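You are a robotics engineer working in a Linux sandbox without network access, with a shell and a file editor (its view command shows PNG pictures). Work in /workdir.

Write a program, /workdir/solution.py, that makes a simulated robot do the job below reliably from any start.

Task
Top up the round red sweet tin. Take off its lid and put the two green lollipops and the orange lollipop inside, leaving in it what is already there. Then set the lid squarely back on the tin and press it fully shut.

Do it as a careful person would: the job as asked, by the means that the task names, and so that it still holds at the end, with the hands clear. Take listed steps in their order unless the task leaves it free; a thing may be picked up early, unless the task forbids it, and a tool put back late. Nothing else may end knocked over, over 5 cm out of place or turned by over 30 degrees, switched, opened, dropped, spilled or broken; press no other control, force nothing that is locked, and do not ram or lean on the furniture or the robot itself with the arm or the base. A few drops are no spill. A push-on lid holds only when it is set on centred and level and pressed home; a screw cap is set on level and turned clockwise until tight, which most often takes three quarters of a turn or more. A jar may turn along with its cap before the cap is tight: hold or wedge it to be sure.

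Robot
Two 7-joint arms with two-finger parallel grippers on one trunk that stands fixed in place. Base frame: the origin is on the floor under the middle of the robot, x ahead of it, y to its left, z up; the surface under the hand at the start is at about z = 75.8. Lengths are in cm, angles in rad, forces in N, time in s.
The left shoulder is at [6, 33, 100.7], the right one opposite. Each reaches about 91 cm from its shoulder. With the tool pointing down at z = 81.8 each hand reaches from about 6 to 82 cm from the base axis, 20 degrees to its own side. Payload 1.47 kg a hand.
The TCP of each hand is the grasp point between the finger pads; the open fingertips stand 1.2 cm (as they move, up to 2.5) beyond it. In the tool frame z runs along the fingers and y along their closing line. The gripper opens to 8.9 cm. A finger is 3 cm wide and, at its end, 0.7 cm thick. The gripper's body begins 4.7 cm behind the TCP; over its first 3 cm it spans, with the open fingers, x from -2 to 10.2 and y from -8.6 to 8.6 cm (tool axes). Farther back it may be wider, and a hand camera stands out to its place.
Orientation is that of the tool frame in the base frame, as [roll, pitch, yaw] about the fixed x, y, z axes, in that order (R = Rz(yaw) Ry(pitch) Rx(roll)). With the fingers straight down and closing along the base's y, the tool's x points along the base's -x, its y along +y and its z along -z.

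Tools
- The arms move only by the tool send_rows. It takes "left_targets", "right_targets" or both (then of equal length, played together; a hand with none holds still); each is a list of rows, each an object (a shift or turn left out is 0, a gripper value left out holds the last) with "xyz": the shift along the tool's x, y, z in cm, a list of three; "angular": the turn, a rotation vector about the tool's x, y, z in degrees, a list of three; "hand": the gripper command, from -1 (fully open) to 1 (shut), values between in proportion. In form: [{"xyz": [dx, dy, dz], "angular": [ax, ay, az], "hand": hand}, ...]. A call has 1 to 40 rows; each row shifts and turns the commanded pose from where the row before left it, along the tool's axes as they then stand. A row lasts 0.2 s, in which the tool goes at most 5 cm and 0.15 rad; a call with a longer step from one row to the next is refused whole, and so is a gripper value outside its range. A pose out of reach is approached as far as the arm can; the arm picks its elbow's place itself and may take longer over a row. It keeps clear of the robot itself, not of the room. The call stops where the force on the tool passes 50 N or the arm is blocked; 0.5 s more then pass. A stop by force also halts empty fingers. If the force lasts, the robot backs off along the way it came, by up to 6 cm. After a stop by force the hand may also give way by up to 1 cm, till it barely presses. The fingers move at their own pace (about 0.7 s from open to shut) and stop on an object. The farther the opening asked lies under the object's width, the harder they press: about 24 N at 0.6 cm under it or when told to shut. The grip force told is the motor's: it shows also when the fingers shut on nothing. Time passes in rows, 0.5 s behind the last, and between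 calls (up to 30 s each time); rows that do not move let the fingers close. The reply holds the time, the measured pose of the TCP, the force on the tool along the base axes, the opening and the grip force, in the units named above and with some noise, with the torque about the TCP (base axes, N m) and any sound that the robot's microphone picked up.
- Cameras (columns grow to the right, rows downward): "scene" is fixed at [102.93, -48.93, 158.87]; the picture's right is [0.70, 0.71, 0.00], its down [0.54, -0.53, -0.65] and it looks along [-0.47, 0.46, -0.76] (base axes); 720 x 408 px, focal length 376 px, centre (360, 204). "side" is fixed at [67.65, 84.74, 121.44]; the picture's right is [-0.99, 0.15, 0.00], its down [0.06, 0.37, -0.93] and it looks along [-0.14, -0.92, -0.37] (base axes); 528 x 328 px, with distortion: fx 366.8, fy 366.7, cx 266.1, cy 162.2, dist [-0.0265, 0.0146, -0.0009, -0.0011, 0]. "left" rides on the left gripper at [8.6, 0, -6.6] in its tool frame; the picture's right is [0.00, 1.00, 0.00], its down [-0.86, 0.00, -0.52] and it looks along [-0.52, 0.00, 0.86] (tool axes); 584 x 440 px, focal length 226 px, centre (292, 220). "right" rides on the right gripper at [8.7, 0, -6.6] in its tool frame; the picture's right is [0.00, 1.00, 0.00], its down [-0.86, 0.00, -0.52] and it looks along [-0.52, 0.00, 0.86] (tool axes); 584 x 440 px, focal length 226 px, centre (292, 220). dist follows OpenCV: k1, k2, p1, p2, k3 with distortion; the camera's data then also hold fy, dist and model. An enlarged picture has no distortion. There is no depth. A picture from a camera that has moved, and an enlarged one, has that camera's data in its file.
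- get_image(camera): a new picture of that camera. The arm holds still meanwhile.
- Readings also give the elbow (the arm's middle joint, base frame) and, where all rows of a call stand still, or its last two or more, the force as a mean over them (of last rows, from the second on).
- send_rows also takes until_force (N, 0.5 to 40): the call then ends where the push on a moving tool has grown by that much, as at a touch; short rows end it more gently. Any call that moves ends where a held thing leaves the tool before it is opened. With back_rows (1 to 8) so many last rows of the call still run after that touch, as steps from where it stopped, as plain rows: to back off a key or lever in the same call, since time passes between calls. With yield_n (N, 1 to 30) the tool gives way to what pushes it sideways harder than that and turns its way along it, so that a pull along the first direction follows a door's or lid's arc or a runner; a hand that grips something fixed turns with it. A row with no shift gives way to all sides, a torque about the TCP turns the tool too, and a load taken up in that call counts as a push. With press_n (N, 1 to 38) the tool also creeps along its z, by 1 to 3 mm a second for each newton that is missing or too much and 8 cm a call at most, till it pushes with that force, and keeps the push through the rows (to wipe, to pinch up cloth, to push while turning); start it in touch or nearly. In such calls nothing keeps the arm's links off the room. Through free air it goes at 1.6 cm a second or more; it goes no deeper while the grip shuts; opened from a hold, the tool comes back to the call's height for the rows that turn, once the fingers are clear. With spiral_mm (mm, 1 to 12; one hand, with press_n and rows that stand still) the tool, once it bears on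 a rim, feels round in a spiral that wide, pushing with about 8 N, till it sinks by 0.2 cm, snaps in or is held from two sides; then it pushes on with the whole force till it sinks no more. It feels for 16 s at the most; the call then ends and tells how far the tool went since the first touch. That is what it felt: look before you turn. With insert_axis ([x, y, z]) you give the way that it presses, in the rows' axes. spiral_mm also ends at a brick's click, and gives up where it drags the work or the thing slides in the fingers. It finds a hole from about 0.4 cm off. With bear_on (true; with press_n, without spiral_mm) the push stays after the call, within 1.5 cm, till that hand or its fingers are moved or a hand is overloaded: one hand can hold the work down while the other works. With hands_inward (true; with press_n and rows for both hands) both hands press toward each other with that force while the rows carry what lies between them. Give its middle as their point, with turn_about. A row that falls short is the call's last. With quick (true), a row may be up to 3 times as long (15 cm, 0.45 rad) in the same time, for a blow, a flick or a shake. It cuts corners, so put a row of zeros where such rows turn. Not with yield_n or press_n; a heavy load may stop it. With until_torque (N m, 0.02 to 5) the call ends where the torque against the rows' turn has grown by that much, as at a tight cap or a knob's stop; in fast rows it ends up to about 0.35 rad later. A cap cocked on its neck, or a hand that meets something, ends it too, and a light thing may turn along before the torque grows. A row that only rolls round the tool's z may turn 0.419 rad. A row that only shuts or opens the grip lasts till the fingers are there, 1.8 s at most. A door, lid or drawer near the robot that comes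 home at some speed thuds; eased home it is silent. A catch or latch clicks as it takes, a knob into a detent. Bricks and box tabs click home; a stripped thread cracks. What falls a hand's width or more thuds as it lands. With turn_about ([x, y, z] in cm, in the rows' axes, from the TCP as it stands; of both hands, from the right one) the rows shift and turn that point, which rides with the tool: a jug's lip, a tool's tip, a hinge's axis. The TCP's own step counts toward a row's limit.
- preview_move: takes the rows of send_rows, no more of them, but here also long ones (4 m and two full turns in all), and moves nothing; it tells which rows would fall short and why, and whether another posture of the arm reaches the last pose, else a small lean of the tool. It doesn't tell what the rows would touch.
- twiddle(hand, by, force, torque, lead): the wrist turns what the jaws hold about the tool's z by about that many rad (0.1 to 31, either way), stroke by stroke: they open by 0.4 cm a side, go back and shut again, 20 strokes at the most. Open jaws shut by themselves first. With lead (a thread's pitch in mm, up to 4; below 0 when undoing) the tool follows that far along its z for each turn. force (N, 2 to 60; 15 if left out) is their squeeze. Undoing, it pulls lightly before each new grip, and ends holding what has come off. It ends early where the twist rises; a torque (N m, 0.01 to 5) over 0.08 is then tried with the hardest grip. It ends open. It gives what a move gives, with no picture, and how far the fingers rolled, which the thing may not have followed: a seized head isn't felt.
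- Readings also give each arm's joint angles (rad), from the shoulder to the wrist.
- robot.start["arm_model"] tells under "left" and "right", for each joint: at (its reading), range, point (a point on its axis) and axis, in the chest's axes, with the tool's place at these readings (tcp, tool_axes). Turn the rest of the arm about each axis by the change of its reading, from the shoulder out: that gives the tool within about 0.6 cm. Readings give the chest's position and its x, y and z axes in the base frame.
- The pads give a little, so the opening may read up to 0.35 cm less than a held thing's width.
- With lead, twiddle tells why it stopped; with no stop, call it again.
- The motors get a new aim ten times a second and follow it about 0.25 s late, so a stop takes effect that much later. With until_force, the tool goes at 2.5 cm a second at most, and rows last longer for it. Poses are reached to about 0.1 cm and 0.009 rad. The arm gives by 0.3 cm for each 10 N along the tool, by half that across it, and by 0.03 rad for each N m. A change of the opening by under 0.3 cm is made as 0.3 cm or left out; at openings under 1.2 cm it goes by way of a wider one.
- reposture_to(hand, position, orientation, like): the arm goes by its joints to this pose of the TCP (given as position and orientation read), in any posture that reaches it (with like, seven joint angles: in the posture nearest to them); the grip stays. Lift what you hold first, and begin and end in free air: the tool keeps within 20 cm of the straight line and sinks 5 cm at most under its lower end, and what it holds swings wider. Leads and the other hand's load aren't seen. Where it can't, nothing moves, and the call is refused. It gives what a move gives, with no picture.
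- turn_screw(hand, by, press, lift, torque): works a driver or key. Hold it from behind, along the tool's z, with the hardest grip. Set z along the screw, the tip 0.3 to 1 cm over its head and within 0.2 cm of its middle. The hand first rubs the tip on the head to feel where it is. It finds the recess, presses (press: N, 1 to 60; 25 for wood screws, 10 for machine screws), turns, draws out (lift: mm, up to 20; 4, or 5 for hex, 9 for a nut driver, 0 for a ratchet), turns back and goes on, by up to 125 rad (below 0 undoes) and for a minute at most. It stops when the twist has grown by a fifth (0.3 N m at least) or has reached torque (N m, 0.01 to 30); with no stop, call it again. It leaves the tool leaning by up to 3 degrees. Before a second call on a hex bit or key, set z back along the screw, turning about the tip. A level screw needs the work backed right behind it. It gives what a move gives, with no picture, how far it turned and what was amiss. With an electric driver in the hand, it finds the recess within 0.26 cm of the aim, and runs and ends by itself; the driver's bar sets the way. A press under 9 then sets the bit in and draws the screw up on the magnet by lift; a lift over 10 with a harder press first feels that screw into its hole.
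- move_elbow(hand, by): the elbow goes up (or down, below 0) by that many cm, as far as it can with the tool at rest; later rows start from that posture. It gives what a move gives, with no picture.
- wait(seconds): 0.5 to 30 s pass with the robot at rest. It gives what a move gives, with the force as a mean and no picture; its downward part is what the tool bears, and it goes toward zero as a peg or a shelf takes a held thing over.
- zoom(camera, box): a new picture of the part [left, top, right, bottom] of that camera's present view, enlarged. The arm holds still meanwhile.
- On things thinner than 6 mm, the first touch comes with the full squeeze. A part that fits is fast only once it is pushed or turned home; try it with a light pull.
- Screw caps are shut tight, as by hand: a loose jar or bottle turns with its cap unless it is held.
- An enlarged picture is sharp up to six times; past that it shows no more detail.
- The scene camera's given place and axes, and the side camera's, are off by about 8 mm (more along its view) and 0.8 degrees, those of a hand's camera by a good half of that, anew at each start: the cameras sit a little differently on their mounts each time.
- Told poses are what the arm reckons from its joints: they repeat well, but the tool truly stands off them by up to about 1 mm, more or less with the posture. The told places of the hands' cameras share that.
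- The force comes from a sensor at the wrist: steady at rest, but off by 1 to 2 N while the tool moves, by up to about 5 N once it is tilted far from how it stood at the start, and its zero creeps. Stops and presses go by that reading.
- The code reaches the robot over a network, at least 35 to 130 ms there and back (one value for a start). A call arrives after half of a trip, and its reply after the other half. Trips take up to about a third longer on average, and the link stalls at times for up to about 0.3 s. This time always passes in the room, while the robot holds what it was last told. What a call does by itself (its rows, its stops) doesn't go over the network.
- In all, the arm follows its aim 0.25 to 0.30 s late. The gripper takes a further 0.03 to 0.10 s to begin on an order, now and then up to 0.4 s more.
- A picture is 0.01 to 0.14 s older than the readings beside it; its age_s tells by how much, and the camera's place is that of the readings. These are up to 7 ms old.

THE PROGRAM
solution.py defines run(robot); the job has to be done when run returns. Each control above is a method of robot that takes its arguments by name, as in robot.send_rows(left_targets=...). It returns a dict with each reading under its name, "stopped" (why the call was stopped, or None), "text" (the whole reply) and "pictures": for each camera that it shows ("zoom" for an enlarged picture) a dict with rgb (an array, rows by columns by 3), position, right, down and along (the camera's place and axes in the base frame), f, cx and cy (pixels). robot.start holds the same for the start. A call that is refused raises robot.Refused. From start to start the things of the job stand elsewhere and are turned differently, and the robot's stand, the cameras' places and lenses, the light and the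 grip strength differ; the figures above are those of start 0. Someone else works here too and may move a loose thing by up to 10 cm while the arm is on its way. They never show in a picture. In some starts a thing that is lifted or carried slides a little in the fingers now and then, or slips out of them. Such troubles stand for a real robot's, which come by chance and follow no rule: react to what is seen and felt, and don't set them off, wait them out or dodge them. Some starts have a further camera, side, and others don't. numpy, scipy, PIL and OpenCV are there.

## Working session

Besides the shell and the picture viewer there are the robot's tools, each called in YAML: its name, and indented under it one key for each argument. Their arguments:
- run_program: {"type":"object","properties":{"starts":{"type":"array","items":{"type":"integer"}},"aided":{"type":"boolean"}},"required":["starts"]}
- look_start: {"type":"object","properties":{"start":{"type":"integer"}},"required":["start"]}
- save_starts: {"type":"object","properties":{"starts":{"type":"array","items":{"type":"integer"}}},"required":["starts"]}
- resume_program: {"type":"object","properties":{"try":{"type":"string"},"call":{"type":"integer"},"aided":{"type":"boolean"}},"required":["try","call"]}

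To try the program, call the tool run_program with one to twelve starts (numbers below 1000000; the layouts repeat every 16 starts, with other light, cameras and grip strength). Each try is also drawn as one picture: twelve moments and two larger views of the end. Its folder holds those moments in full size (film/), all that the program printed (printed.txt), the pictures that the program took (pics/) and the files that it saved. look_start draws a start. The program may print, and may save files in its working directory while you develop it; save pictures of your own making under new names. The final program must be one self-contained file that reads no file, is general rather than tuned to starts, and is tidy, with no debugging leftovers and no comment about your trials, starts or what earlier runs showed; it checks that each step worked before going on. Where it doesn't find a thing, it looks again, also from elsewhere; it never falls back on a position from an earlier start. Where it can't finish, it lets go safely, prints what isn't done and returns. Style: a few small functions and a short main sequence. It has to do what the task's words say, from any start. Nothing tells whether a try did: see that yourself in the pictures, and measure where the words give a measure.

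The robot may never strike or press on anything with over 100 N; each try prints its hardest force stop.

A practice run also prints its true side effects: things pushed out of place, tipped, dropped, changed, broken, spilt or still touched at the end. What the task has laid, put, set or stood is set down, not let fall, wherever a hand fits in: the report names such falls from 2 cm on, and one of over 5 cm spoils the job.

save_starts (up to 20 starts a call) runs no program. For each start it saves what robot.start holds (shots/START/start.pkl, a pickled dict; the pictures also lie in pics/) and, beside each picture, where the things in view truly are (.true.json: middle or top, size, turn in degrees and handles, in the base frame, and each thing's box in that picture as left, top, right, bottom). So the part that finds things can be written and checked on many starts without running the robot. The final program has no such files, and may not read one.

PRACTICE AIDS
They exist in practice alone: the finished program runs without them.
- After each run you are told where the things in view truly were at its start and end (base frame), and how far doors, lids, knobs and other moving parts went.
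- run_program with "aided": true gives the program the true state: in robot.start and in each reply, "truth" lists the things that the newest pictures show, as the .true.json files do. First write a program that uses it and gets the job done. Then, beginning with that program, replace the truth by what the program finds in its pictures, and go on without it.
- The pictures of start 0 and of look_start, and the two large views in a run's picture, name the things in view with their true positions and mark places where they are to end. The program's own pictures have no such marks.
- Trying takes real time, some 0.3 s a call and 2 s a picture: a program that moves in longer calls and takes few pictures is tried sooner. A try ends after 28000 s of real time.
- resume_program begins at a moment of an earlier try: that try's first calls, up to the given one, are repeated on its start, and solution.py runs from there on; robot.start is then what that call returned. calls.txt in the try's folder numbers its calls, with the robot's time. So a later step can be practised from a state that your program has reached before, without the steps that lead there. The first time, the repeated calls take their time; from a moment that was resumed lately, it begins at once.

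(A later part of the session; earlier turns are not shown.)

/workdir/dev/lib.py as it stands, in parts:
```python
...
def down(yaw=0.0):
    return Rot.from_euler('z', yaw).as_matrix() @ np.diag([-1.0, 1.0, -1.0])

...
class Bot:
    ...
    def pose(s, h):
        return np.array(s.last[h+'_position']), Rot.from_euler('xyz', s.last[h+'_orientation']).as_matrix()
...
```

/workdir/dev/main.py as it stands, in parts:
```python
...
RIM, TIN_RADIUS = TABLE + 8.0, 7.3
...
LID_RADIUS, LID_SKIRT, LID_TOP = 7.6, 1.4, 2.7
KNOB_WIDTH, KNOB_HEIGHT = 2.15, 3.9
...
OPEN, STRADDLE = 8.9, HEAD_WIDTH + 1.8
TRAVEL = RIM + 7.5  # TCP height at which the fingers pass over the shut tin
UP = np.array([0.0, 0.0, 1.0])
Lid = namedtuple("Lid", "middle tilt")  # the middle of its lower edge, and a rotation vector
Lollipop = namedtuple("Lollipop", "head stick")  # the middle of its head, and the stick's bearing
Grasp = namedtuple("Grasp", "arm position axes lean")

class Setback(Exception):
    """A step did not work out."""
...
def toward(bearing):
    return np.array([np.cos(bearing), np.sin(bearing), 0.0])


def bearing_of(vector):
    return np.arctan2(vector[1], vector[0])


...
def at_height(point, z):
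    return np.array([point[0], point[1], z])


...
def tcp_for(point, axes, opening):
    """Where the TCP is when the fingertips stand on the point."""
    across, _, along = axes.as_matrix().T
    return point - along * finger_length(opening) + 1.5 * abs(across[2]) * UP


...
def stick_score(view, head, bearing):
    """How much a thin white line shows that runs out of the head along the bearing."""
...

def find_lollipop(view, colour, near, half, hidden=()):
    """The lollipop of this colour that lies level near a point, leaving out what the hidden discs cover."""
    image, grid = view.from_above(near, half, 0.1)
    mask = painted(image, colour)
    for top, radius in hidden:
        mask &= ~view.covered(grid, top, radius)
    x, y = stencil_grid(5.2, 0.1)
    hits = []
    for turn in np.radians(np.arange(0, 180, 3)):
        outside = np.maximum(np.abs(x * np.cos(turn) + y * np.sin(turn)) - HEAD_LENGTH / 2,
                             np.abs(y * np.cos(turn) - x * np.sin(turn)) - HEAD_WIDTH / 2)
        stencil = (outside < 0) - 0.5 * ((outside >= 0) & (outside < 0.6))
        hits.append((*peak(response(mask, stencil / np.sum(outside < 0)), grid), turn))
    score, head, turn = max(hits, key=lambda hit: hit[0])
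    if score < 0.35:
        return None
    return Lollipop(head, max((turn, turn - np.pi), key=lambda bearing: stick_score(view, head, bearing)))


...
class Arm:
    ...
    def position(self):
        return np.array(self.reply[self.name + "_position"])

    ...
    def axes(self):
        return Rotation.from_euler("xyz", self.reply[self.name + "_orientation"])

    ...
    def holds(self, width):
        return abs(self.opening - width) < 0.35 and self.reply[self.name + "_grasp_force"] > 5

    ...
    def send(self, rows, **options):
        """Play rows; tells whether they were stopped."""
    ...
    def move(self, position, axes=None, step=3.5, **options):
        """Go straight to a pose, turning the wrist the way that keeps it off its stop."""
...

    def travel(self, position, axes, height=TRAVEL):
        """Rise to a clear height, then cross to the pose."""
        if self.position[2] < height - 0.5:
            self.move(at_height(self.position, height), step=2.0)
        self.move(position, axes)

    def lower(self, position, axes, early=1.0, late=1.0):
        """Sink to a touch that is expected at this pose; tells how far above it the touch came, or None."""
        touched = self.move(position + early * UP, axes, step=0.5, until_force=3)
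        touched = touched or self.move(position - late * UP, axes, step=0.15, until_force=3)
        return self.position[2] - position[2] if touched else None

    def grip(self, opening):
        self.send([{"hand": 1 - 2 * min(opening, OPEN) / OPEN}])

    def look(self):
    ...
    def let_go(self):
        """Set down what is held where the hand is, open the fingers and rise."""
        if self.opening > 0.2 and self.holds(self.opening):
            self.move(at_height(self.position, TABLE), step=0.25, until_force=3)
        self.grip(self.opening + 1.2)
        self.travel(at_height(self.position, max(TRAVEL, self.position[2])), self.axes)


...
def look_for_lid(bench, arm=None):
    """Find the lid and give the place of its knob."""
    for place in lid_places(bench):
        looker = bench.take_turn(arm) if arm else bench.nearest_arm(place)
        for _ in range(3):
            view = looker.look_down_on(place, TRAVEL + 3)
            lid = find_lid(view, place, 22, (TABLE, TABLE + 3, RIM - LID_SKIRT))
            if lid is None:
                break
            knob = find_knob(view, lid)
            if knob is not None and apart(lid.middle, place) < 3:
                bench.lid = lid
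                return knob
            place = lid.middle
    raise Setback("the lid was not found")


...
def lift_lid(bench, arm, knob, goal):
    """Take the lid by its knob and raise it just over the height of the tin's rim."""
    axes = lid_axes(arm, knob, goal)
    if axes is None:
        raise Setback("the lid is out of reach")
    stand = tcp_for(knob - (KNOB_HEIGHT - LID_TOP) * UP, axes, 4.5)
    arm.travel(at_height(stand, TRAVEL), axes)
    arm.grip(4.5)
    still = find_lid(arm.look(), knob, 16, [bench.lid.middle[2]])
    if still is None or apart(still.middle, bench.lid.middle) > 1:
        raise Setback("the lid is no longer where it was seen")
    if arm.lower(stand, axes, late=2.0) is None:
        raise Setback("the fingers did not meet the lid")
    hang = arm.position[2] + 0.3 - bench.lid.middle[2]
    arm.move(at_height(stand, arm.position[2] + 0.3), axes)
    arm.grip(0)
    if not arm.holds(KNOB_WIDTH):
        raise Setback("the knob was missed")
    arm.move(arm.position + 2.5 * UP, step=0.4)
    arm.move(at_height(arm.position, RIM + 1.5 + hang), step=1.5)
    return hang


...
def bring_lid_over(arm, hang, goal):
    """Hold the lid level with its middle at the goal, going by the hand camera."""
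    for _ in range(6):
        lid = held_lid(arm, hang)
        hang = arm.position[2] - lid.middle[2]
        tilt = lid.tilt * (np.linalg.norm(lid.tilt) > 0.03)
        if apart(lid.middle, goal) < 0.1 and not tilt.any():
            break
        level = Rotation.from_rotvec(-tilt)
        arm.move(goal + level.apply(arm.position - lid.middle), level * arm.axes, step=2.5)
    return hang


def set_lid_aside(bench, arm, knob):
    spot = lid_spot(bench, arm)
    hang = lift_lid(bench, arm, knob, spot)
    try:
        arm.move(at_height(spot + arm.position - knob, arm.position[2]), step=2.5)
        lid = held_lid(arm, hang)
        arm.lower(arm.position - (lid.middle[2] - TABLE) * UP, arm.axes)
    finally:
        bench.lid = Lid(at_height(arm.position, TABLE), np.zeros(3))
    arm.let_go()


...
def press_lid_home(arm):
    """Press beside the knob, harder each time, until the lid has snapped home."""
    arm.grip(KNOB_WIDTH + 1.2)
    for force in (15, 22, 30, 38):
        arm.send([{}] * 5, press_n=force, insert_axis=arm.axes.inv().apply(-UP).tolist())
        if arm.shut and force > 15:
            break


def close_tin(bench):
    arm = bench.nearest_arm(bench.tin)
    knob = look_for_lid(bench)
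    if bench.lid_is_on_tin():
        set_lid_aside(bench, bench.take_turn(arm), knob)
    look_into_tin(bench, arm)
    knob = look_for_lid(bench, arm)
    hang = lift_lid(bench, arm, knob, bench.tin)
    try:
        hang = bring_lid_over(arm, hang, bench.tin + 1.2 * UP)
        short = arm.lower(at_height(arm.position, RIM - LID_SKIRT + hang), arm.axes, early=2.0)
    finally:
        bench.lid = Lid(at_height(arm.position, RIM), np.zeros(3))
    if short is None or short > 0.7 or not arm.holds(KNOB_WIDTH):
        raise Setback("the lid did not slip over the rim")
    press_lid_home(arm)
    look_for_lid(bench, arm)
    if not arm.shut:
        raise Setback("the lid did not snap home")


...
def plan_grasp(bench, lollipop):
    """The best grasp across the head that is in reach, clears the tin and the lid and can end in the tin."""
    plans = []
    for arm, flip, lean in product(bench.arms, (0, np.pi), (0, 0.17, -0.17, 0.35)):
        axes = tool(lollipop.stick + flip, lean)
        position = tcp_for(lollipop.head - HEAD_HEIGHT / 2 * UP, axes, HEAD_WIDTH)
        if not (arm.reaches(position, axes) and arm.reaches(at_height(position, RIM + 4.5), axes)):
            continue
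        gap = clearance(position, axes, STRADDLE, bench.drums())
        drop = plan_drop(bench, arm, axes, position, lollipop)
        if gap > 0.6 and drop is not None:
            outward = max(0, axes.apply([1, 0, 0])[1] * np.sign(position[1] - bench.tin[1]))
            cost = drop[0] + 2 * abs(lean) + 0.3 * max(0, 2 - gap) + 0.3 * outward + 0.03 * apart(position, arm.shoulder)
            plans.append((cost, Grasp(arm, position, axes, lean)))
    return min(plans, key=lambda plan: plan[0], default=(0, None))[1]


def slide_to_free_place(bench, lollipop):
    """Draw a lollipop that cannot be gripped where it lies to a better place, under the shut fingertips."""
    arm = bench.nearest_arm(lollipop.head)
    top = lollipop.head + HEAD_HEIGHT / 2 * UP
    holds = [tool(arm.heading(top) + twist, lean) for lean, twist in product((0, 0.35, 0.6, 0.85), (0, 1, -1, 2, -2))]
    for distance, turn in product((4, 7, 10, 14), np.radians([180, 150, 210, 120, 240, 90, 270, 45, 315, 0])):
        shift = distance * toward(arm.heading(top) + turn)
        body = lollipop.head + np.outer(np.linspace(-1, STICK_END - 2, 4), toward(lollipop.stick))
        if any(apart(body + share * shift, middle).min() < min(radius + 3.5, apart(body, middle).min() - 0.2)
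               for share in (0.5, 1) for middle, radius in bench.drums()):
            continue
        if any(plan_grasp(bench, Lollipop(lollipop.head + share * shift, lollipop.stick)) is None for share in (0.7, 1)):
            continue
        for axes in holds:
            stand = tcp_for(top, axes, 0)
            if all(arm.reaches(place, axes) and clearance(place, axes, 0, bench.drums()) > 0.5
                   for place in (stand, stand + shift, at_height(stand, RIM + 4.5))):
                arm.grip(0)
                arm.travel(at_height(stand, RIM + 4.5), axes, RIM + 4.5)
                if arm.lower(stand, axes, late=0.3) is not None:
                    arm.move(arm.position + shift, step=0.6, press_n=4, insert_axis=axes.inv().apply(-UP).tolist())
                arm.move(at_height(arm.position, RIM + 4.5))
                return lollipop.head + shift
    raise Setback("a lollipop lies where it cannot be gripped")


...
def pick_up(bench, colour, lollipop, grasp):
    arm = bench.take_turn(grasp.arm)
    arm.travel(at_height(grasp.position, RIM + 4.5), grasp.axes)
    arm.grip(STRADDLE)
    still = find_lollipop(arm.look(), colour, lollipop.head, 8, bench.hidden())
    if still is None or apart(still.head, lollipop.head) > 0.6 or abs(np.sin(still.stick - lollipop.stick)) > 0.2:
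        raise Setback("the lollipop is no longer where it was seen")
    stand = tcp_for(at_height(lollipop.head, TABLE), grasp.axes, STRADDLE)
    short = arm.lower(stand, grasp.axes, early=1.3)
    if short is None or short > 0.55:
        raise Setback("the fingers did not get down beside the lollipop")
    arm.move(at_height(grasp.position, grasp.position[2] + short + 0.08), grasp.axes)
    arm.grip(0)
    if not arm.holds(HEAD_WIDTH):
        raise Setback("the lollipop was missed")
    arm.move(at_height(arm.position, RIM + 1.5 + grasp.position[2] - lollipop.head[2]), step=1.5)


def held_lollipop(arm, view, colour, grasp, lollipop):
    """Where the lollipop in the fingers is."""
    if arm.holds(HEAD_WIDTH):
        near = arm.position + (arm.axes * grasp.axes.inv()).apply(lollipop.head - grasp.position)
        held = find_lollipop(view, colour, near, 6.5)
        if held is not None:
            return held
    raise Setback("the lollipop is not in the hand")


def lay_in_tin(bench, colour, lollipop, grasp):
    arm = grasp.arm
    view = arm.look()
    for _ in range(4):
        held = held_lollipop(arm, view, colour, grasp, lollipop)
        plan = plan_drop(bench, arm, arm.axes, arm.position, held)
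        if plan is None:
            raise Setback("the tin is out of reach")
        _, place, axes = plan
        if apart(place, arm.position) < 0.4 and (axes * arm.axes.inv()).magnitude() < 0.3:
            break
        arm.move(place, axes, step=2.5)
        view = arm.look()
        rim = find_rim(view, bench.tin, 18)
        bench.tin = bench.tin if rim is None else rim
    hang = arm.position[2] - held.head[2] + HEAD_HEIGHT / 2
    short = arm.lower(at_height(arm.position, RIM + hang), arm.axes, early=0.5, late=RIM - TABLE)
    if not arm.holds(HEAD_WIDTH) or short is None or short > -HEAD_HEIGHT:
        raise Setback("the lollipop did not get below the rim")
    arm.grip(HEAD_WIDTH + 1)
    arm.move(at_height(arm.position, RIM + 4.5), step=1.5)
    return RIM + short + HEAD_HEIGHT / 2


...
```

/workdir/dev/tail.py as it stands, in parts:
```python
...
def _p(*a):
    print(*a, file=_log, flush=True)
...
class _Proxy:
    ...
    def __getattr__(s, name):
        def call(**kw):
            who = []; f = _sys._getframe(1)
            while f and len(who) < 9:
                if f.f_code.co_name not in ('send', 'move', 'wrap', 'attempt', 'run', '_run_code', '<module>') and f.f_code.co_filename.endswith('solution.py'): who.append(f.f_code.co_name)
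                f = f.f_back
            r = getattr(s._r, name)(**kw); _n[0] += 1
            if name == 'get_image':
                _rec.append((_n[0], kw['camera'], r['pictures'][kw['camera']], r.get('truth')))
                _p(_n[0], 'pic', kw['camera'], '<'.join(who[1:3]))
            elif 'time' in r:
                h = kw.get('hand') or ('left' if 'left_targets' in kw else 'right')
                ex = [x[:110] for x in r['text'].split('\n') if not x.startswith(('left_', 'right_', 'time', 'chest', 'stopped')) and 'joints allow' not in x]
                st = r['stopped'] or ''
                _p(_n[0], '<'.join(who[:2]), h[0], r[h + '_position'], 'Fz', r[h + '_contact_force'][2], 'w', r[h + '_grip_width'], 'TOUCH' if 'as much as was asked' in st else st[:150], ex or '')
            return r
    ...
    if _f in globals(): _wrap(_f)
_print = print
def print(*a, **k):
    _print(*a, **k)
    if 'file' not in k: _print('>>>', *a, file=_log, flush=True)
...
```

```bash
cd /workdir; for s in 25 26 27; do echo "== $s"; grep -n -B12 -A12 ">>> Setback" runs/012_start$s/log.txt | grep -v "fit_outline\|patches" | cut -c1-200; done
```

```text
== 25
135-90 travel<park l [42.12, 34.07, 105.95] Fz 0.3 w 6.6  
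136-91 grip<look_for_lollipop r [41.98, -34.19, 105.9] Fz 0.2 w 8.89  
137-92 travel<look_down_on r [43.38, -35.98, 92.52] Fz 0.1 w 8.89  
138-93 pic right look_down_on<look_for_lollipop
139-   = find_lollipop ([49.1, -36.6, 76.4], 1.31)
140-94 travel<pick_up r [49.19, -36.49, 88.52] Fz 0.2 w 8.89  
141-95 grip<pick_up r [49.17, -36.5, 88.5] Fz 0.1 w 7.39  
142-96 pic right pick_up<put_in
143-   = find_lollipop ([49.0, -36.6, 76.4], 1.31)
144-97 lower<pick_up r [49.1, -36.73, 79.01] Fz 0.5 w 7.39  
145-98 lower<pick_up r [49.12, -36.61, 78.51] Fz 0.6 w 7.39 TOUCH 
146:>>> Setback: the fingers did not get down beside the lollipop
147-99 grip<let_go r [49.12, -36.61, 78.51] Fz 0.0 w 8.6  
148-100 travel<let_go r [49.09, -36.65, 91.51] Fz -0.1 w 8.6  
149-101 travel<let_go r [49.15, -36.66, 91.48] Fz -0.1 w 8.6  
150-102 grip<let_go l [42.11, 34.06, 105.96] Fz 0.0 w 7.81  
151-103 travel<let_go l [42.11, 34.06, 105.96] Fz 0.0 w 7.81  
153-104 grip<look_for_lollipop r [49.15, -36.66, 91.48] Fz -0.1 w 8.89  
154-105 travel<look_down_on r [43.06, -36.14, 92.47] Fz 0.4 w 8.89  
155-106 pic right look_down_on<look_for_lollipop
156-   = find_lollipop ([44.2, -33.8, 76.4], 1.36)
157-107 grip<look_for_lollipop r [43.11, -36.13, 92.49] Fz 0.2 w 8.89  
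158-108 travel<look_down_on r [38.17, -33.64, 92.52] Fz 0.2 w 8.89  
== 26
99-68 pic left look_down_on<look_for_lollipop
100-   = find_lollipop ([81.5, 24.1, 76.4], -2.88)
101-69 travel<pick_up l [80.86, 23.96, 88.47] Fz 0.3 w 8.88  
102-70 grip<pick_up l [80.77, 23.86, 88.46] Fz 0.0 w 7.4  
103-71 pic left pick_up<put_in
104-   = find_lollipop ([81.5, 24.2, 76.4], -2.88)
105-72 lower<pick_up l [81.04, 24.01, 79.49] Fz 0.3 w 7.4  
106-73 lower<pick_up l [80.99, 23.97, 78.14] Fz 1.1 w 7.4 TOUCH 
107-74 pick_up<put_in l [80.75, 23.88, 78.62] Fz 0.0 w 7.4  
108-75 grip<pick_up l [80.76, 23.87, 78.64] Fz 0.4 w 5.6  
109-76 pick_up<put_in l [80.82, 23.94, 87.71] Fz 0.1 w 3.48 stopped in row 7 (left hand): the held thing left the tool; the commanded pose is now the measured one 
110-77 pic left lay_in_tin<put_in
111:>>> Setback: the lollipop is not in the hand
112-78 grip<let_go r [41.97, -34.06, 105.86] Fz -0.4 w 4.52  
113-79 travel<let_go r [41.97, -34.06, 105.86] Fz -0.4 w 4.52  
114-80 grip<let_go l [80.82, 23.94, 87.7] Fz 0.0 w 4.64  
115-81 travel<let_go l [80.86, 23.97, 91.49] Fz 0.2 w 4.64  
116-82 travel<let_go l [80.82, 23.86, 91.52] Fz 0.0 w 4.64  
118-83 grip<look_for_lollipop l [80.82, 23.87, 91.52] Fz 0.1 w 8.84  
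119-84 travel<look_down_on l [75.45, 24.92, 92.43] Fz 0.0 w 8.84  
120-85 pic left look_down_on<look_for_lollipop
121-   = find_lollipop ([81.4, 24.2, 76.4], -2.88)
122-86 travel<pick_up l [80.74, 23.9, 88.54] Fz 0.2 w 8.84  
123-87 grip<pick_up l [80.74, 23.89, 88.55] Fz 0.0 w 7.36  
== 27
106-72 grip<look_for_lollipop l [42.1, 34.11, 105.94] Fz 0.0 w 8.88  
107-73 travel<look_down_on l [62.67, 33.59, 92.46] Fz 0.2 w 8.88  
108-74 pic left look_down_on<look_for_lollipop
109-   = find_lollipop ([68.4, 33.5, 76.4], 2.62)
110-75 travel<pick_up l [68.35, 33.51, 88.54] Fz -0.1 w 8.88  
111-76 grip<pick_up l [68.32, 33.49, 88.48] Fz -0.3 w 7.4  
112-77 pic left pick_up<put_in
113-   = find_lollipop ([68.4, 33.6, 76.4], 2.62)
114-78 lower<pick_up l [68.36, 33.4, 79.0] Fz 0.2 w 7.4  
115-79 lower<pick_up l [68.38, 33.46, 78.2] Fz 1.1 w 7.4 TOUCH 
116-80 pick_up<put_in l [68.36, 33.51, 78.72] Fz -0.2 w 7.4  
117-81 grip<pick_up l [68.37, 33.51, 78.73] Fz -0.1 w 0.0  
118:>>> Setback: the lollipop was missed
119-82 grip<let_go r [41.86, -33.93, 106.08] Fz -0.3 w 8.83  
120-83 travel<let_go r [41.86, -33.93, 106.08] Fz -0.3 w 8.83  
121-84 grip<let_go l [68.37, 33.51, 78.73] Fz -0.2 w 1.19  
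122-85 travel<let_go l [68.36, 33.51, 91.43] Fz -0.2 w 1.19  
123-86 travel<let_go l [68.38, 33.5, 91.54] Fz -0.4 w 1.19  
125-87 grip<look_for_lollipop l [68.38, 33.5, 91.55] Fz -0.5 w 8.83  
126-88 travel<look_down_on l [62.42, 33.42, 92.46] Fz -0.1 w 8.83  
127-89 pic left look_down_on<look_for_lollipop
128-   = find_lollipop ([73.6, 37.7, 76.4], 2.62)
129-90 grip<look_for_lollipop l [62.41, 33.44, 92.45] Fz 0.0 w 8.83  
130-91 travel<look_down_on l [67.69, 37.23, 92.51] Fz 0.1 w 8.88  
--
222-   = find_lid ([51.95, 19.2, 85.56], [0.01, -0.01, 0.0])
223-151 bring_lid_over<close_tin r [62.97, -0.19, 90.67] Fz -1.6 w 2.08  
224-152 pic right held_lid<bring_lid_over
226-   = find_lid ([62.93, 0.21, 85.14], [0.06, 0.05, 0.0])
227-153 bring_lid_over<close_tin r [63.06, -0.03, 90.71] Fz -1.4 w 2.08  
228-154 pic right held_lid<bring_lid_over
230-   = find_lid ([63.23, 0.02, 85.2], [-0.01, 0.0, 0.0])
231-155 lower<close_tin r [63.0, -0.13, 90.1] Fz -1.1 w 2.08  
232-156 lower<close_tin r [63.07, 0.01, 89.49] Fz -1.5 w 2.08 TOUCH 
233:>>> Setback: the lid did not slip over the rim
234-157 let_go r [63.01, -0.08, 88.45] Fz -0.4 w 2.08 TOUCH 
235-158 grip<let_go r [63.08, 0.0, 88.44] Fz -0.1 w 3.27  
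236-159 travel<let_go r [63.08, -0.01, 91.58] Fz -0.2 w 3.27  
237-160 travel<let_go r [63.07, -0.03, 91.47] Fz -0.2 w 3.27  
238-161 grip<let_go l [41.96, 34.08, 105.97] Fz -0.6 w 7.75  
239-162 travel<let_go l [41.96, 34.08, 105.97] Fz -0.6 w 7.75  
240-163 travel<look_down_on r [57.91, -3.05, 94.52] Fz -0.2 w 3.27  
241-164 pic right look_down_on<look_for_lid
243-   = find_lid ([63.26, 0.13, 82.71], [-0.02, 0.02, 0.0])
244-   = find_knob [63.21, 0.08, 86.61]
```

```bash
cd /workdir; cp dev/main.py dev/main_v1.py; python3 - <<'EOF'
import re
s=open('dev/main.py').read()
def rep(a,b):
    global s
    assert s.count(a)==1,(s.count(a),a)
    s=s.replace(a,b)

rep('Grasp = namedtuple("Grasp", "arm position axes lean")','Grasp = namedtuple("Grasp", "arm position axes")')
rep('Grasp(arm, position, axes, lean)','Grasp(arm, position, axes)')

rep('''def find_lollipop(view, colour, near, half, hidden=()):
    """The lollipop of this colour that lies level near a point, leaving out what the hidden discs cover."""''',
'''def find_lollipop(view, colour, near, half, hidden=(), stick=None):
    """The level lollipop of this colour near a point, leaving out what the hidden discs cover."""''')
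rep('''    for turn in np.radians(np.arange(0, 180, 3)):
        outside''','''    for turn in np.radians(np.arange(0, 180, 3)) if stick is None else [stick]:
        outside''')
rep('''    return Lollipop(head, max((turn, turn - np.pi), key=lambda bearing: stick_score(view, head, bearing)))''',
'''    if stick is None:
        stick = max((turn, turn - np.pi), key=lambda bearing: stick_score(view, head, bearing))
    return Lollipop(head, stick)''')

rep('''    def travel(self, position, axes, height=TRAVEL):
        """Rise to a clear height, then cross to the pose."""
        if self.position[2] < height - 0.5:
            self.move(at_height(self.position, height), step=2.0)
        self.move(position, axes)
''','''    def go(self, position, axes=None, step=3.5):
        """A move that has to arrive."""
        if self.move(position, axes, step) or np.linalg.norm(self.position - position) > 1.5:
            raise Setback(f"the {self.name} hand did not arrive: {self.reply['stopped'] or 'out of reach'}")

    def rise(self, height=TRAVEL):
        for _ in range(3):
            if self.position[2] < height - 0.5:
                self.move(at_height(self.position, height), step=2.0)

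    def travel(self, position, axes, height=TRAVEL):
        """Rise to a clear height, then cross to the pose."""
        self.rise(height)
        self.go(position, axes)
''')
rep('''    def grip(self, opening):
        self.send([{"hand": 1 - 2 * min(opening, OPEN) / OPEN}])
''','''    def pressing(self, force):
        """The options that make a call press straight down."""
        return {"press_n": force, "insert_axis": self.axes.inv().apply(-UP).tolist()}

    def grip(self, opening):
        self.send([{"hand": 1 - 2 * min(opening, OPEN) / OPEN}])
''')
rep('''        self.grip(self.opening + 1.2)
        self.travel(at_height(self.position, max(TRAVEL, self.position[2])), self.axes)
''','''        if self.position[2] < TRAVEL + 1:
            self.grip(self.opening + 1.2)
            self.rise()
''')

rep('''    arm.move(arm.position + 2.5 * UP, step=0.4)
    arm.move(at_height(arm.position, RIM + 1.5 + hang), step=1.5)
''','''    arm.go(arm.position + 2.5 * UP, step=0.4)
    arm.go(at_height(arm.position, RIM + 1.2 + hang), step=1.5)
''')
rep('arm.move(goal + level.apply','arm.go(goal + level.apply')
rep('arm.move(at_height(spot + arm.position - knob','arm.go(at_height(spot + arm.position - knob')
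rep('''        arm.send([{}] * 5, press_n=force, insert_axis=arm.axes.inv().apply(-UP).tolist())
        if arm.shut and force > 15:
            break
''','''        arm.send([{}] * 5, **arm.pressing(force))
        if arm.shut and force > 15:
            break
    arm.grip(KNOB_WIDTH + 2.4)
''')
rep('''        hang = bring_lid_over(arm, hang, bench.tin + 1.2 * UP)
        short = arm.lower(at_height(arm.position, RIM - LID_SKIRT + hang), arm.axes, early=2.0)
    finally:
        bench.lid = Lid(at_height(arm.position, RIM), np.zeros(3))
    if short is None or short > 0.7 or not arm.holds(KNOB_WIDTH):
        raise Setback("the lid did not slip over the rim")
''','''        for _ in range(3):
            hang = bring_lid_over(arm, hang, bench.tin + 1.2 * UP)
            short = arm.lower(at_height(arm.position, RIM - LID_SKIRT + hang), arm.axes, early=2.0)
            if short is None or short < 0.7:
                break
            arm.go(at_height(arm.position, RIM + 1.2 + hang), step=1.0)
    finally:
        bench.lid = Lid(at_height(arm.position, RIM), np.zeros(3))
    if short is None or short > 0.7 or not arm.holds(KNOB_WIDTH):
        raise Setback("the lid did not slip over the rim")
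''')

rep('''            stand = tcp_for(top, axes, 0)
''','''            corner = axes.apply([1.5, 0, 0])
            stand = tcp_for(top + at_height(corner, 0) * (corner[2] > 0.1), axes, 0)
''')
rep('''                    arm.move(arm.position + shift, step=0.6, press_n=4, insert_axis=axes.inv().apply(-UP).tolist())
                arm.move(at_height(arm.position, RIM + 4.5))
''','''                    arm.send([{}] * 4, **arm.pressing(4))
                    arm.move(arm.position + shift, step=0.5, **arm.pressing(4))
                arm.rise(RIM + 4.5)
''')
rep('arm.move(at_height(arm.position, RIM + 1.5 + grasp.position[2] - lollipop.head[2]), step=1.5)','arm.go(at_height(arm.position, RIM + 1.5 + grasp.position[2] - lollipop.head[2]), step=1.5)')
rep('''        near = arm.position + (arm.axes * grasp.axes.inv()).apply(lollipop.head - grasp.position)
        held = find_lollipop(view, colour, near, 6.5)
''','''        turn = arm.axes * grasp.axes.inv()
        near = arm.position + turn.apply(lollipop.head - grasp.position)
        held = find_lollipop(view, colour, near, 6.5, stick=bearing_of(turn.apply(toward(lollipop.stick))))
''')
rep('''        arm.move(place, axes, step=2.5)
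        view''','''        arm.go(place, axes, step=2.5)
        view''')
rep('''    arm.move(at_height(arm.position, RIM + 4.5), step=1.5)
    return RIM''','''    arm.rise()
    return RIM''')
rep('''    for _ in range(6):
        try:
            step(bench''','''    for _ in range(4):
        try:
            step(bench''')
open('dev/main.py','w').write(s)

t=open('dev/tail.py').read()
t=t.replace("_print = print\n",'''_held = held_lollipop
def held_lollipop(arm, view, colour, grasp, lollipop):
    h = _held(arm, view, colour, grasp, lollipop)
    near = arm.position + (arm.axes * grasp.axes.inv()).apply(lollipop.head - grasp.position)
    _p('   = inhand along %.2f across %.2f' % ((h.head - near) @ toward(h.stick), (h.head - near) @ toward(h.stick + np.pi / 2))); return h
_move = Arm.move
def _mv(self, position, axes=None, step=3.5, **o):
    st = _move(self, position, axes, step, **o)
    if not st and not o:
        d = np.linalg.norm(self.position - position); a = 0 if axes is None else (axes * self.axes.inv()).magnitude()
        if d > 0.5 or a > 0.04: _p('   !! short by %.2f cm %.2f rad' % (d, a), self.reply[self.name + '_joint angles'])
    return st
Arm.move = _mv
_print = print
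''').replace("'wrap', 'attempt'","'wrap', '_mv', 'go', 'attempt'")
open('dev/tail.py','w').write(t)
EOF
cat > dev/summ.py <<'EOF'
import sys,re,glob
for d in sorted(glob.glob('runs/%s_start*'%sys.argv[1]), key=lambda x:int(x.split('start')[1])):
    L=open(d+'/log.txt').read().splitlines()
    ih=[l.split()[3] for l in L if 'inhand' in l]
    lay=[l.split()[-1] for l in L if '= lay_in_tin' in l]
    seat=[re.search(r', ([\d.]+)\] Fz',l).group(1) for l in L if re.match(r'\d+ lower<(close_tin|seat)',l) and 'TOUCH' in l]
    snd=[l.split()[0]+':'+l.split('heard: ')[1].strip("']") for l in L if 'heard' in l]
    print(d.split('start')[1],'ih',' '.join(ih),'| lay',' '.join(lay),'| seat',' '.join(seat),'|',' '.join(snd))
    for i,l in enumerate(L):
        if '!!' in l: print('     ',L[i-1][:60],l)
        elif 'stopped in' in l or '= slide' in l or 'Setback' in l: print('     ',l[:150])
EOF
cat dev/main.py dev/tail.py > solution.py; python3 -c "import solution"; rm -f log.txt; python3 dev/summ.py 012 | grep -v "slide" | cut -c1-200
```

```text
17 ih  | lay 80.87 81.59 82.43 | seat 88.13 | 27:pop 134:snap
      136 travel<look_down_on r [63.15, -0.1, 89.24] Fz -0.7 w 3.29 stopped in row 2 (right hand): the held thing left the tool; the commanded pose is now t
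18 ih  | lay 80.78 | seat 87.98 | 26:pop 663:snap
19 ih  | lay 80.83 | seat 88.07 | 27:pop 661:snap
      664 travel<look_down_on l [67.99, 4.92, 89.64] Fz -0.2 w 3.33 stopped in row 2 (left hand): the held thing left the tool; the commanded pose is now th
21 ih  | lay 80.83 81.67 82.41 | seat 88.07 | 26:pop 129:snap
22 ih  | lay 80.83 81.60 82.37 | seat 88.01 | 26:pop 129:snap
      132 travel<look_down_on l [52.91, 10.16, 90.06] Fz 0.1 w 3.35 stopped in row 2 (left hand): the held thing left the tool; the commanded pose is now th
23 ih  | lay 80.83 81.54 82.33 | seat 88.32 | 27:pop 136:snap
24 ih  | lay 80.82 81.88 82.24 | seat 87.87 | 26:pop 131:snap
25 ih  | lay 80.85 81.63 82.36 | seat 88.36 | 27:pop 153:snap
      >>> Setback: the fingers did not get down beside the lollipop
26 ih  | lay 80.80 81.57 82.36 | seat 88.37 | 27:pop 149:snap
      76 pick_up<put_in l [80.82, 23.94, 87.71] Fz 0.1 w 3.48 stopped in row 7 (left hand): the held thing left the tool; the commanded pose is now the meas
      >>> Setback: the lollipop is not in the hand
      151 travel<look_down_on r [63.14, -5.01, 89.81] Fz -0.5 w 3.32 stopped in row 2 (right hand): the held thing left the tool; the commanded pose is now 
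27 ih  | lay 80.85 81.48 82.51 | seat 89.49 88.42 | 26:pop 169:snap 172:pop 201:snap
      >>> Setback: the lollipop was missed
      >>> Setback: the lid did not slip over the rim
      203 travel<look_down_on r [63.16, -0.01, 89.6] Fz -0.2 w 3.43 stopped in row 2 (right hand): the held thing left the tool; the commanded pose is now t
28 ih  | lay 80.78 81.45 82.47 | seat 88.17 | 27:pop 132:snap
29 ih  | lay 80.85 81.61 | seat 88.07 | 26:pop 452:snap
```

run_program:
  starts: [18,19,29,30,31,32,33,34,35,36,38,39]

```text
start 18: the program ran to its end; ended at 239 s after 146 calls; force stops 0; side effects: none; picture: runs/013_start18/film.png
truly, at the start (base frame, cm): sweet tin middle [53.0, -10.0, 80.0], turned -90.0 degrees; lollipop middle [43.4, 27.4, 76.4], turned -122.0 degrees; lollipop middle [77.6, 9.2, 76.4], turned -118.0 degrees; lollipop middle [53.6, -45.1, 76.4], turned -106.0 degrees; lid middle [53.0, -10.0, 84.8], turned -90.0 degrees
truly, at the end (base frame, cm): sweet tin middle [53.1, -10.1, 80.0], turned -90.0 degrees; lollipop middle [53.2, -10.3, 81.6], turned -177.0 degrees; lollipop middle [53.0, -10.5, 80.8], turned -176.0 degrees; lollipop middle [52.6, -10.2, 82.4], turned -177.0 degrees; lid middle [53.1, -10.1, 84.8], turned -90.0 degrees; lollipop middle [53.3, -8.8, 80.0], turned 140.0 degrees; lollipop middle [53.4, -11.5, 79.2], turned -135.0 degrees; lollipop middle [52.9, -9.4, 78.4], turned 160.0 degrees; lollipop middle [52.9, -10.9, 77.6], turned -155.0 degrees; lollipop middle [52.7, -10.1, 76.8], turned 180.0 degrees
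Done: the lollipops are in and the lid is shut.

start 19: the program ran to its end; ended at 250 s after 146 calls; force stops 0; side effects: none; picture: runs/013_start19/film.png
truly, at the start (base frame, cm): sweet tin middle [68.0, 5.0, 80.0], turned -90.0 degrees; lollipop middle [50.8, 42.4, 76.4], turned -64.0 degrees; lollipop middle [77.0, 26.4, 76.4], turned -90.0 degrees; lollipop middle [61.9, -19.6, 76.4], turned 147.0 degrees; lid middle [68.0, 5.0, 84.8], turned -90.0 degrees
truly, at the end (base frame, cm): sweet tin middle [68.0, 5.0, 80.0], turned -90.0 degrees; lollipop middle [68.3, 5.0, 81.6], turned -162.0 degrees; lollipop middle [68.4, 5.2, 80.8], turned -161.0 degrees; lollipop middle [68.0, 4.8, 82.4], turned -177.0 degrees; lollipop gift pack middle [52.2, -65.8, 90.0], turned -5.0 degrees; lollipop gift pack middle [52.2, -65.5, 86.0], turned 180.0 degrees; lollipop gift pack middle [52.2, -65.1, 82.0], turned -10.0 degrees; lollipop gift pack middle [52.2, -65.0, 78.0], turned 180.0 degrees; lid middle [68.1, 5.0, 84.9], turned -90.0 degrees
Done: the lollipops are in and the lid is shut.

start 29: the program ran to its end; ended at 287 s after 163 calls; force stops 0; side effects: none; picture: runs/013_start29/film.png
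truly, at the start (base frame, cm): sweet tin middle [63.0, -5.0, 80.0], turned -90.0 degrees; lollipop middle [75.5, 29.3, 76.4], turned 42.0 degrees; lollipop middle [80.5, 15.4, 76.4], turned 108.0 degrees; lollipop middle [48.4, -38.6, 76.4], turned 45.0 degrees; lid middle [63.0, -5.0, 84.8], turned -90.0 degrees
truly, at the end (base frame, cm): sweet tin middle [63.1, -5.0, 80.0], turned -90.0 degrees; lollipop middle [62.6, -5.1, 81.5], turned -173.0 degrees; lollipop middle [63.0, -5.2, 80.8], turned -174.0 degrees; lollipop middle [62.7, -4.8, 82.3], turned -173.0 degrees; lid middle [63.1, -5.0, 84.8], turned -91.0 degrees; lollipop gift pack middle [47.2, -75.8, 90.0], turned -5.0 degrees
Setback: the lollipop was missed
Done: the lollipops are in and the lid is shut.

start 30: the program ran to its end; ended at 221 s after 133 calls; force stops 0; side effects: none; picture: runs/013_start30/film.png
truly, at the start (base frame, cm): sweet tin middle [58.0, -5.0, 80.0], turned -90.0 degrees; lollipop middle [43.4, 12.9, 76.4], turned 118.0 degrees; lollipop middle [50.2, 27.6, 76.4], turned 175.0 degrees; lollipop middle [65.4, -42.7, 76.4], turned -115.0 degrees; lid middle [58.0, -5.0, 84.8], turned -90.0 degrees
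truly, at the end (base frame, cm): sweet tin middle [58.0, -5.0, 80.0], turned -90.0 degrees; lollipop middle [57.9, -5.0, 80.8], turned -177.0 degrees; lollipop middle [57.8, -4.9, 81.6], turned -177.0 degrees; lollipop middle [57.7, -4.9, 82.4], turned -176.0 degrees; lid middle [58.1, -5.0, 84.9], turned -90.0 degrees; lollipop middle [58.2, -3.7, 80.0], turned 140.0 degrees; lollipop middle [58.3, -6.5, 79.2], turned -135.0 degrees; lollipop middle [57.8, -4.3, 78.4], turned 160.0 degrees; lollipop middle [57.9, -5.9, 77.6], turned -155.0 degrees; lollipop gift pack middle [42.2, -75.8, 90.0], turned -5.0 degrees
Done: the lollipops are in and the lid is shut.

start 31: the program ran to its end; ended at 217 s after 133 calls; force stops 0; side effects: none; picture: runs/013_start31/film.png
truly, at the start (base frame, cm): sweet tin middle [58.0, 5.0, 80.0], turned -90.0 degrees; lollipop middle [61.4, 42.3, 76.4], turned -170.0 degrees; lollipop middle [69.2, 26.8, 76.4], turned -114.0 degrees; lollipop middle [42.3, -17.2, 76.4], turned 19.0 degrees; lid middle [58.0, 5.0, 84.8], turned -90.0 degrees
truly, at the end (base frame, cm): sweet tin middle [58.1, 5.1, 80.0], turned -90.0 degrees; lollipop middle [57.7, 5.1, 81.6], turned -171.0 degrees; lollipop middle [58.0, 5.1, 80.8], turned -170.0 degrees; lollipop middle [58.0, 5.3, 82.4], turned 175.0 degrees; lollipop gift pack middle [42.2, -65.8, 90.0], turned -5.0 degrees; lollipop gift pack middle [42.2, -65.5, 86.0], turned 180.0 degrees; lollipop gift pack middle [42.2, -65.1, 82.0], turned -10.0 degrees; lid middle [58.1, 5.1, 84.9], turned -90.0 degrees; lollipop gift pack middle [42.2, -65.0, 78.0], turned 180.0 degrees
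Done: the lollipops are in and the lid is shut.

start 32: the program ran to its end; ended at 244 s after 152 calls; force stops 0; side effects: none; picture: runs/013_start32/film.png
truly, at the start (base frame, cm): sweet tin middle [63.0, -5.0, 80.0], turned -90.0 degrees; lollipop middle [60.1, 31.2, 76.4], turned 169.0 degrees; lollipop middle [77.9, 24.7, 76.4], turned 154.0 degrees; lollipop middle [73.8, -32.1, 76.4], turned -22.0 degrees; lid middle [63.0, -5.0, 84.8], turned -90.0 degrees
truly, at the end (base frame, cm): sweet tin middle [63.1, -5.0, 80.0], turned -90.0 degrees; lollipop middle [62.6, -5.0, 80.8], turned -176.0 degrees; lollipop middle [62.9, -5.3, 81.6], turned -175.0 degrees; lollipop middle [63.1, -4.9, 82.4], turned 169.0 degrees; lid middle [63.1, -5.0, 84.9], turned -90.0 degrees; lollipop gift pack middle [47.2, -75.8, 90.0], turned -5.0 degrees
Setback: the lollipop was missed
Done: the lollipops are in and the lid is shut.

start 33: the program ran to its end; ended at 233 s after 135 calls; force stops 0; side effects: none; picture: runs/013_start33/film.png
truly, at the start (base frame, cm): sweet tin middle [63.0, 0.0, 80.0], turned -90.0 degrees; lollipop middle [58.6, 31.8, 76.4], turned -87.0 degrees; lollipop middle [73.3, 36.7, 76.4], turned 9.0 degrees; lollipop middle [53.5, -37.4, 76.4], turned -31.0 degrees; lid middle [63.0, 0.0, 84.8], turned -90.0 degrees
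truly, at the end (base frame, cm): sweet tin middle [63.0, 0.0, 80.0], turned -90.0 degrees; lollipop middle [63.0, -0.2, 80.8], turned -162.0 degrees; lollipop middle [63.0, 0.0, 81.6], turned -162.0 degrees; lollipop middle [63.1, 0.1, 82.4], turned 169.0 degrees; lollipop gift pack middle [47.2, -70.8, 90.0], turned -5.0 degrees; lollipop gift pack middle [47.2, -70.5, 86.0], turned 180.0 degrees; lollipop gift pack middle [47.2, -70.1, 82.0], turned -10.0 degrees
Done: the lollipops are in and the lid is shut.

start 34: the program ran to its end; ended at 252 s after 146 calls; force stops 0; side effects: none; picture: runs/013_start34/film.png
truly, at the start (base frame, cm): sweet tin middle [53.0, -10.0, 80.0], turned -90.0 degrees; lollipop middle [43.4, 27.4, 76.4], turned -122.0 degrees; lollipop middle [77.6, 9.2, 76.4], turned -118.0 degrees; lollipop middle [53.6, -45.1, 76.4], turned -106.0 degrees; lid middle [53.0, -10.0, 84.8], turned -90.0 degrees
truly, at the end (base frame, cm): sweet tin middle [53.1, -10.0, 80.0], turned -90.0 degrees; lollipop middle [53.3, -9.8, 81.6], turned -170.0 degrees; lollipop middle [53.0, -9.9, 80.8], turned -170.0 degrees; lollipop middle [52.6, -10.1, 82.4], turned -167.0 degrees; lid middle [53.1, -10.0, 84.9], turned -90.0 degrees; lollipop middle [53.3, -8.8, 80.0], turned 140.0 degrees; lollipop middle [53.4, -11.5, 79.2], turned -135.0 degrees; lollipop middle [52.9, -9.4, 78.4], turned 160.0 degrees; lollipop middle [52.9, -10.9, 77.6], turned -155.0 degrees; lollipop middle [52.7, -10.0, 76.8], turned -180.0 degrees
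Done: the lollipops are in and the lid is shut.

start 35: the program ran to its end; ended at 254 s after 146 calls; force stops 0; side effects: none; picture: runs/013_start35/film.png
truly, at the start (base frame, cm): sweet tin middle [68.0, 5.0, 80.0], turned -90.0 degrees; lollipop middle [50.8, 42.4, 76.4], turned -64.0 degrees; lollipop middle [77.0, 26.5, 76.4], turned -90.0 degrees; lollipop middle [61.9, -19.6, 76.4], turned 147.0 degrees; lid middle [68.0, 5.0, 84.8], turned -90.0 degrees
truly, at the end (base frame, cm): sweet tin middle [68.0, 5.1, 80.0], turned -90.0 degrees; lollipop middle [68.1, 5.4, 81.6], turned -157.0 degrees; lollipop middle [68.3, 5.3, 80.8], turned -158.0 degrees; lollipop middle [67.7, 4.9, 82.4], turned -173.0 degrees; lollipop gift pack middle [52.2, -65.8, 90.0], turned -5.0 degrees; lollipop gift pack middle [52.2, -65.5, 86.0], turned -180.0 degrees; lollipop gift pack middle [52.2, -65.1, 82.0], turned -10.0 degrees; lollipop gift pack middle [52.2, -65.0, 78.0], turned 180.0 degrees; lid middle [68.0, 5.1, 84.9], turned -90.0 degrees
Done: the lollipops are in and the lid is shut.

start 36: the program ran to its end; ended at 266 s after 153 calls; force stops 0; side effects: none; picture: runs/013_start36/film.png
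truly, at the start (base frame, cm): sweet tin middle [63.0, 5.0, 80.0], turned -90.0 degrees; lollipop middle [51.0, 31.6, 76.4], turned -74.0 degrees; lollipop middle [75.0, 27.5, 76.4], turned 140.0 degrees; lollipop middle [57.7, -34.4, 76.4], turned 61.0 degrees; lid middle [63.0, 5.0, 84.8], turned -90.0 degrees
truly, at the end (base frame, cm): sweet tin middle [63.0, 5.0, 80.0], turned -90.0 degrees; lollipop middle [63.1, 5.2, 81.6], turned -158.0 degrees; lollipop middle [62.7, 4.9, 80.8], turned -174.0 degrees; lollipop middle [63.3, 4.9, 82.5], turned 173.0 degrees; lollipop gift pack middle [47.2, -65.8, 90.0], turned -5.0 degrees; lollipop gift pack middle [47.2, -65.5, 86.0], turned 180.0 degrees; lollipop gift pack middle [47.2, -65.1, 82.0], turned -10.0 degrees; lid middle [63.1, 5.0, 84.9], turned -90.0 degrees; lollipop gift pack middle [47.2, -65.0, 78.0], turned 180.0 degrees; lollipop gift pack middle [74.2, -61.0, 98.0], turned 10.0 degrees; lollipop gift pack middle [74.2, -61.5, 94.0], turned 178.0 degrees
Setback: the fingers did not get down beside the lollipop
Done: the lollipops are in and the lid is shut.

start 38: the program ran to its end; ended at 219 s after 135 calls; force stops 0; side effects: none; picture: runs/013_start38/film.png
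truly, at the start (base frame, cm): sweet tin middle [53.0, 10.0, 80.0], turned -90.0 degrees; lollipop middle [35.4, 21.3, 76.4], turned 97.0 degrees; lollipop middle [80.7, 32.8, 76.4], turned -45.0 degrees; lollipop middle [54.5, -24.2, 76.4], turned 6.0 degrees; lid middle [53.0, 10.0, 84.8], turned -90.0 degrees
truly, at the end (base frame, cm): sweet tin middle [53.1, 10.0, 80.0], turned -90.0 degrees; lollipop middle [52.8, 9.9, 80.8], turned -177.0 degrees; lollipop middle [52.9, 10.3, 81.6], turned -162.0 degrees; lollipop middle [52.9, 9.9, 82.4], turned -177.0 degrees; lollipop gift pack middle [37.2, -60.8, 90.0], turned -5.0 degrees; lollipop gift pack middle [64.2, -56.0, 98.0], turned 10.0 degrees; lollipop gift pack middle [37.2, -60.5, 86.0], turned -180.0 degrees; lollipop gift pack middle [64.2, -56.5, 94.0], turned 178.0 degrees; lid middle [53.1, 10.0, 84.9], turned -90.0 degrees; lollipop gift pack middle [37.2, -60.1, 82.0], turned -10.0 degrees; lollipop gift pack middle [64.2, -57.4, 90.0], turned 5.0 degrees; lollipop gift pack middle [64.2, -57.7, 86.0], turned -170.0 degrees; lollipop gift pack middle [37.2, -60.0, 78.0], turned 180.0 degrees; lollipop gift pack middle [63.4, -57.8, 82.0], turned 170.0 degrees; lollipop gift pack middle [62.8, -58.9, 78.0], turned 180.0 degrees
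Done: the lollipops are in and the lid is shut.

start 39: the program ran to its end; ended at 239 s after 140 calls; force stops 0; side effects: none; picture: runs/013_start39/film.png
truly, at the start (base frame, cm): sweet tin middle [58.0, 5.0, 80.0], turned -90.0 degrees; lollipop middle [41.5, 15.4, 76.4], turned -176.0 degrees; lollipop middle [71.3, 28.1, 76.4], turned 156.0 degrees; lollipop middle [47.1, -23.4, 76.4], turned -48.0 degrees; lid middle [58.0, 5.0, 84.8], turned -90.0 degrees
truly, at the end (base frame, cm): sweet tin middle [58.1, 5.0, 80.0], turned -90.0 degrees; lollipop middle [57.7, 4.8, 80.8], turned -176.0 degrees; lollipop middle [57.8, 4.8, 81.6], turned -176.0 degrees; lollipop middle [58.1, 4.9, 82.4], turned -177.0 degrees; lollipop gift pack middle [42.2, -65.8, 90.0], turned -5.0 degrees; lollipop gift pack middle [42.2, -65.5, 86.0], turned 180.0 degrees; lollipop gift pack middle [42.2, -65.1, 82.0], turned -10.0 degrees; lollipop gift pack middle [69.2, -61.0, 98.0], turned 10.0 degrees; lid middle [58.1, 5.0, 84.9], turned -88.0 degrees; lollipop gift pack middle [69.2, -61.5, 94.0], turned 178.0 degrees; lollipop gift pack middle [42.2, -65.0, 78.0], turned 180.0 degrees; lollipop gift pack middle [69.2, -62.4, 90.0], turned 5.0 degrees; lollipop gift pack middle [69.2, -62.7, 86.0], turned -170.0 degrees
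Done: the lollipops are in and the lid is shut.
```

```bash
cd /workdir; python3 dev/summ.py 013 | cut -c1-220; cp solution.py dev/sol_013.py
```

```text
18 ih 0.24 0.29 0.24 0.20 -0.12 -0.20 -0.20 | lay 80.82 81.60 82.37 | seat 88.0 | 27:pop 139:snap
         = slide_to_free_place [72.0, 13.12, 76.4]
      142 rise<travel r [53.15, -10.18, 90.18] Fz 0.3 w 4.56      !! short by 1.33 cm 0.00 rad [0.103, 0.26, 0.377, 1.93, -0.119, 0.972, 0.438]
19 ih 0.30 0.13 0.27 0.35 -0.05 -0.01 | lay 80.95 81.74 82.38 | seat 88.08 | 27:pop 138:snap
         = slide_to_free_place [73.01, 28.66, 76.4]
      142 rise<travel l [68.05, 4.97, 89.64] Fz -0.2 w 4.61      !! short by 1.87 cm 0.00 rad [0.602, 0.869, -0.34, 0.997, 0.269, 1.314, 0.093]
29 ih 0.13 0.20 -0.14 0.10 0.07 -0.10 | lay 80.78 81.61 82.38 | seat 88.06 | 26:pop 156:snap
         = slide_to_free_place [77.03, 14.51, 76.4]
      >>> Setback: the lollipop was missed
      159 rise<travel r [63.04, -4.96, 90.03] Fz -0.3 w 4.49      !! short by 1.47 cm 0.00 rad [-0.113, 0.817, 0.885, 1.326, -0.628, 1.285, 0.03]
30 ih -0.12 0.11 0.08 0.00 -0.26 -0.20 | lay 80.85 81.61 82.35 | seat 87.94 | 27:pop 125:snap
      129 rise<travel r [58.1, -5.16, 89.92] Fz -0.6 w 4.61      !! short by 1.59 cm 0.00 rad [0.133, 0.508, 0.445, 1.604, -0.243, 1.091, 0.428]
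31 ih 0.13 0.20 -0.22 -0.13 0.03 0.20 | lay 80.82 81.66 82.42 | seat 88.0 | 26:pop 125:snap
      129 rise<travel l [57.98, 5.15, 89.87] Fz -0.2 w 4.52      !! short by 1.65 cm 0.00 rad [0.391, 0.461, 0.122, 1.627, -0.063, 1.054, 0.319]
32 ih -0.15 -0.11 -0.01 -0.04 0.08 -0.00 0.00 | lay 80.94 81.74 82.42 | seat 88.0 | 27:pop 144:snap
      >>> Setback: the lollipop was missed
      148 rise<travel r [63.18, -5.13, 89.9] Fz -0.6 w 4.49      !! short by 1.62 cm 0.00 rad [0.07, 0.702, 0.557, 1.342, -0.368, 1.201, 0.469]
33 ih 0.09 0.16 0.20 0.28 0.14 0.27 | lay 80.85 81.66 82.47 | seat 88.03 | 26:pop 128:snap
      131 rise<travel r [63.08, 0.12, 89.76] Fz 0.3 w 4.52      !! short by 1.75 cm 0.00 rad [0.318, 0.768, 0.337, 1.168, -0.237, 1.251, 0.4]
34 ih 0.18 0.12 0.26 0.31 -0.25 -0.29 -0.22 | lay 80.89 81.68 82.44 | seat 88.04 | 27:pop 138:snap
         = slide_to_free_place [72.1, 13.12, 76.4]
      142 rise<travel r [53.08, -10.09, 90.31] Fz 0.0 w 4.56      !! short by 1.21 cm 0.00 rad [0.068, 0.264, 0.415, 1.925, -0.126, 0.979, 0.433]
35 ih 0.40 0.37 0.21 0.22 0.03 -0.01 0.00 | lay 80.78 81.65 82.38 | seat 87.97 | 27:pop 138:snap
         = slide_to_free_place [73.01, 28.85, 76.4]
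      142 rise<travel l [67.96, 5.07, 89.76] Fz 0.8 w 4.47      !! short by 1.74 cm 0.00 rad [0.634, 0.88, -0.401, 0.991, 0.314, 1.328, 0.122]
36 ih -0.08 0.00 0.15 0.26 0.17 0.40 0.18 | lay 80.80 81.64 82.35 | seat 87.98 | 27:pop 145:snap
      >>> Setback: the fingers did not get down beside the lollipop
      149 rise<travel l [63.09, 4.84, 89.91] Fz -0.3 w 4.56      !! short by 1.60 cm 0.00 rad [0.846, 0.709, -0.574, 1.337, 0.394, 1.208, -0.546]
38 ih -0.11 0.00 0.21 0.06 -0.01 0.00 | lay 80.78 81.72 82.31 | seat 88.04 | 26:pop 127:snap
      131 rise<travel l [52.98, 10.04, 90.13] Fz 0.2 w 4.51      !! short by 1.39 cm 0.00 rad [0.257, 0.244, 0.213, 1.936, -0.065, 0.965, 0.396]
39 ih -0.10 0.00 -0.18 -0.09 0.14 0.20 | lay 80.83 81.61 82.36 | seat 88.46 | 27:pop 132:snap
      136 rise<travel l [57.5, 5.09, 89.71] Fz 0.4 w 4.51      !! short by 1.82 cm 0.00 rad [0.372, 0.284, 0.143, 1.988, -0.157, 0.593, -0.028]
```

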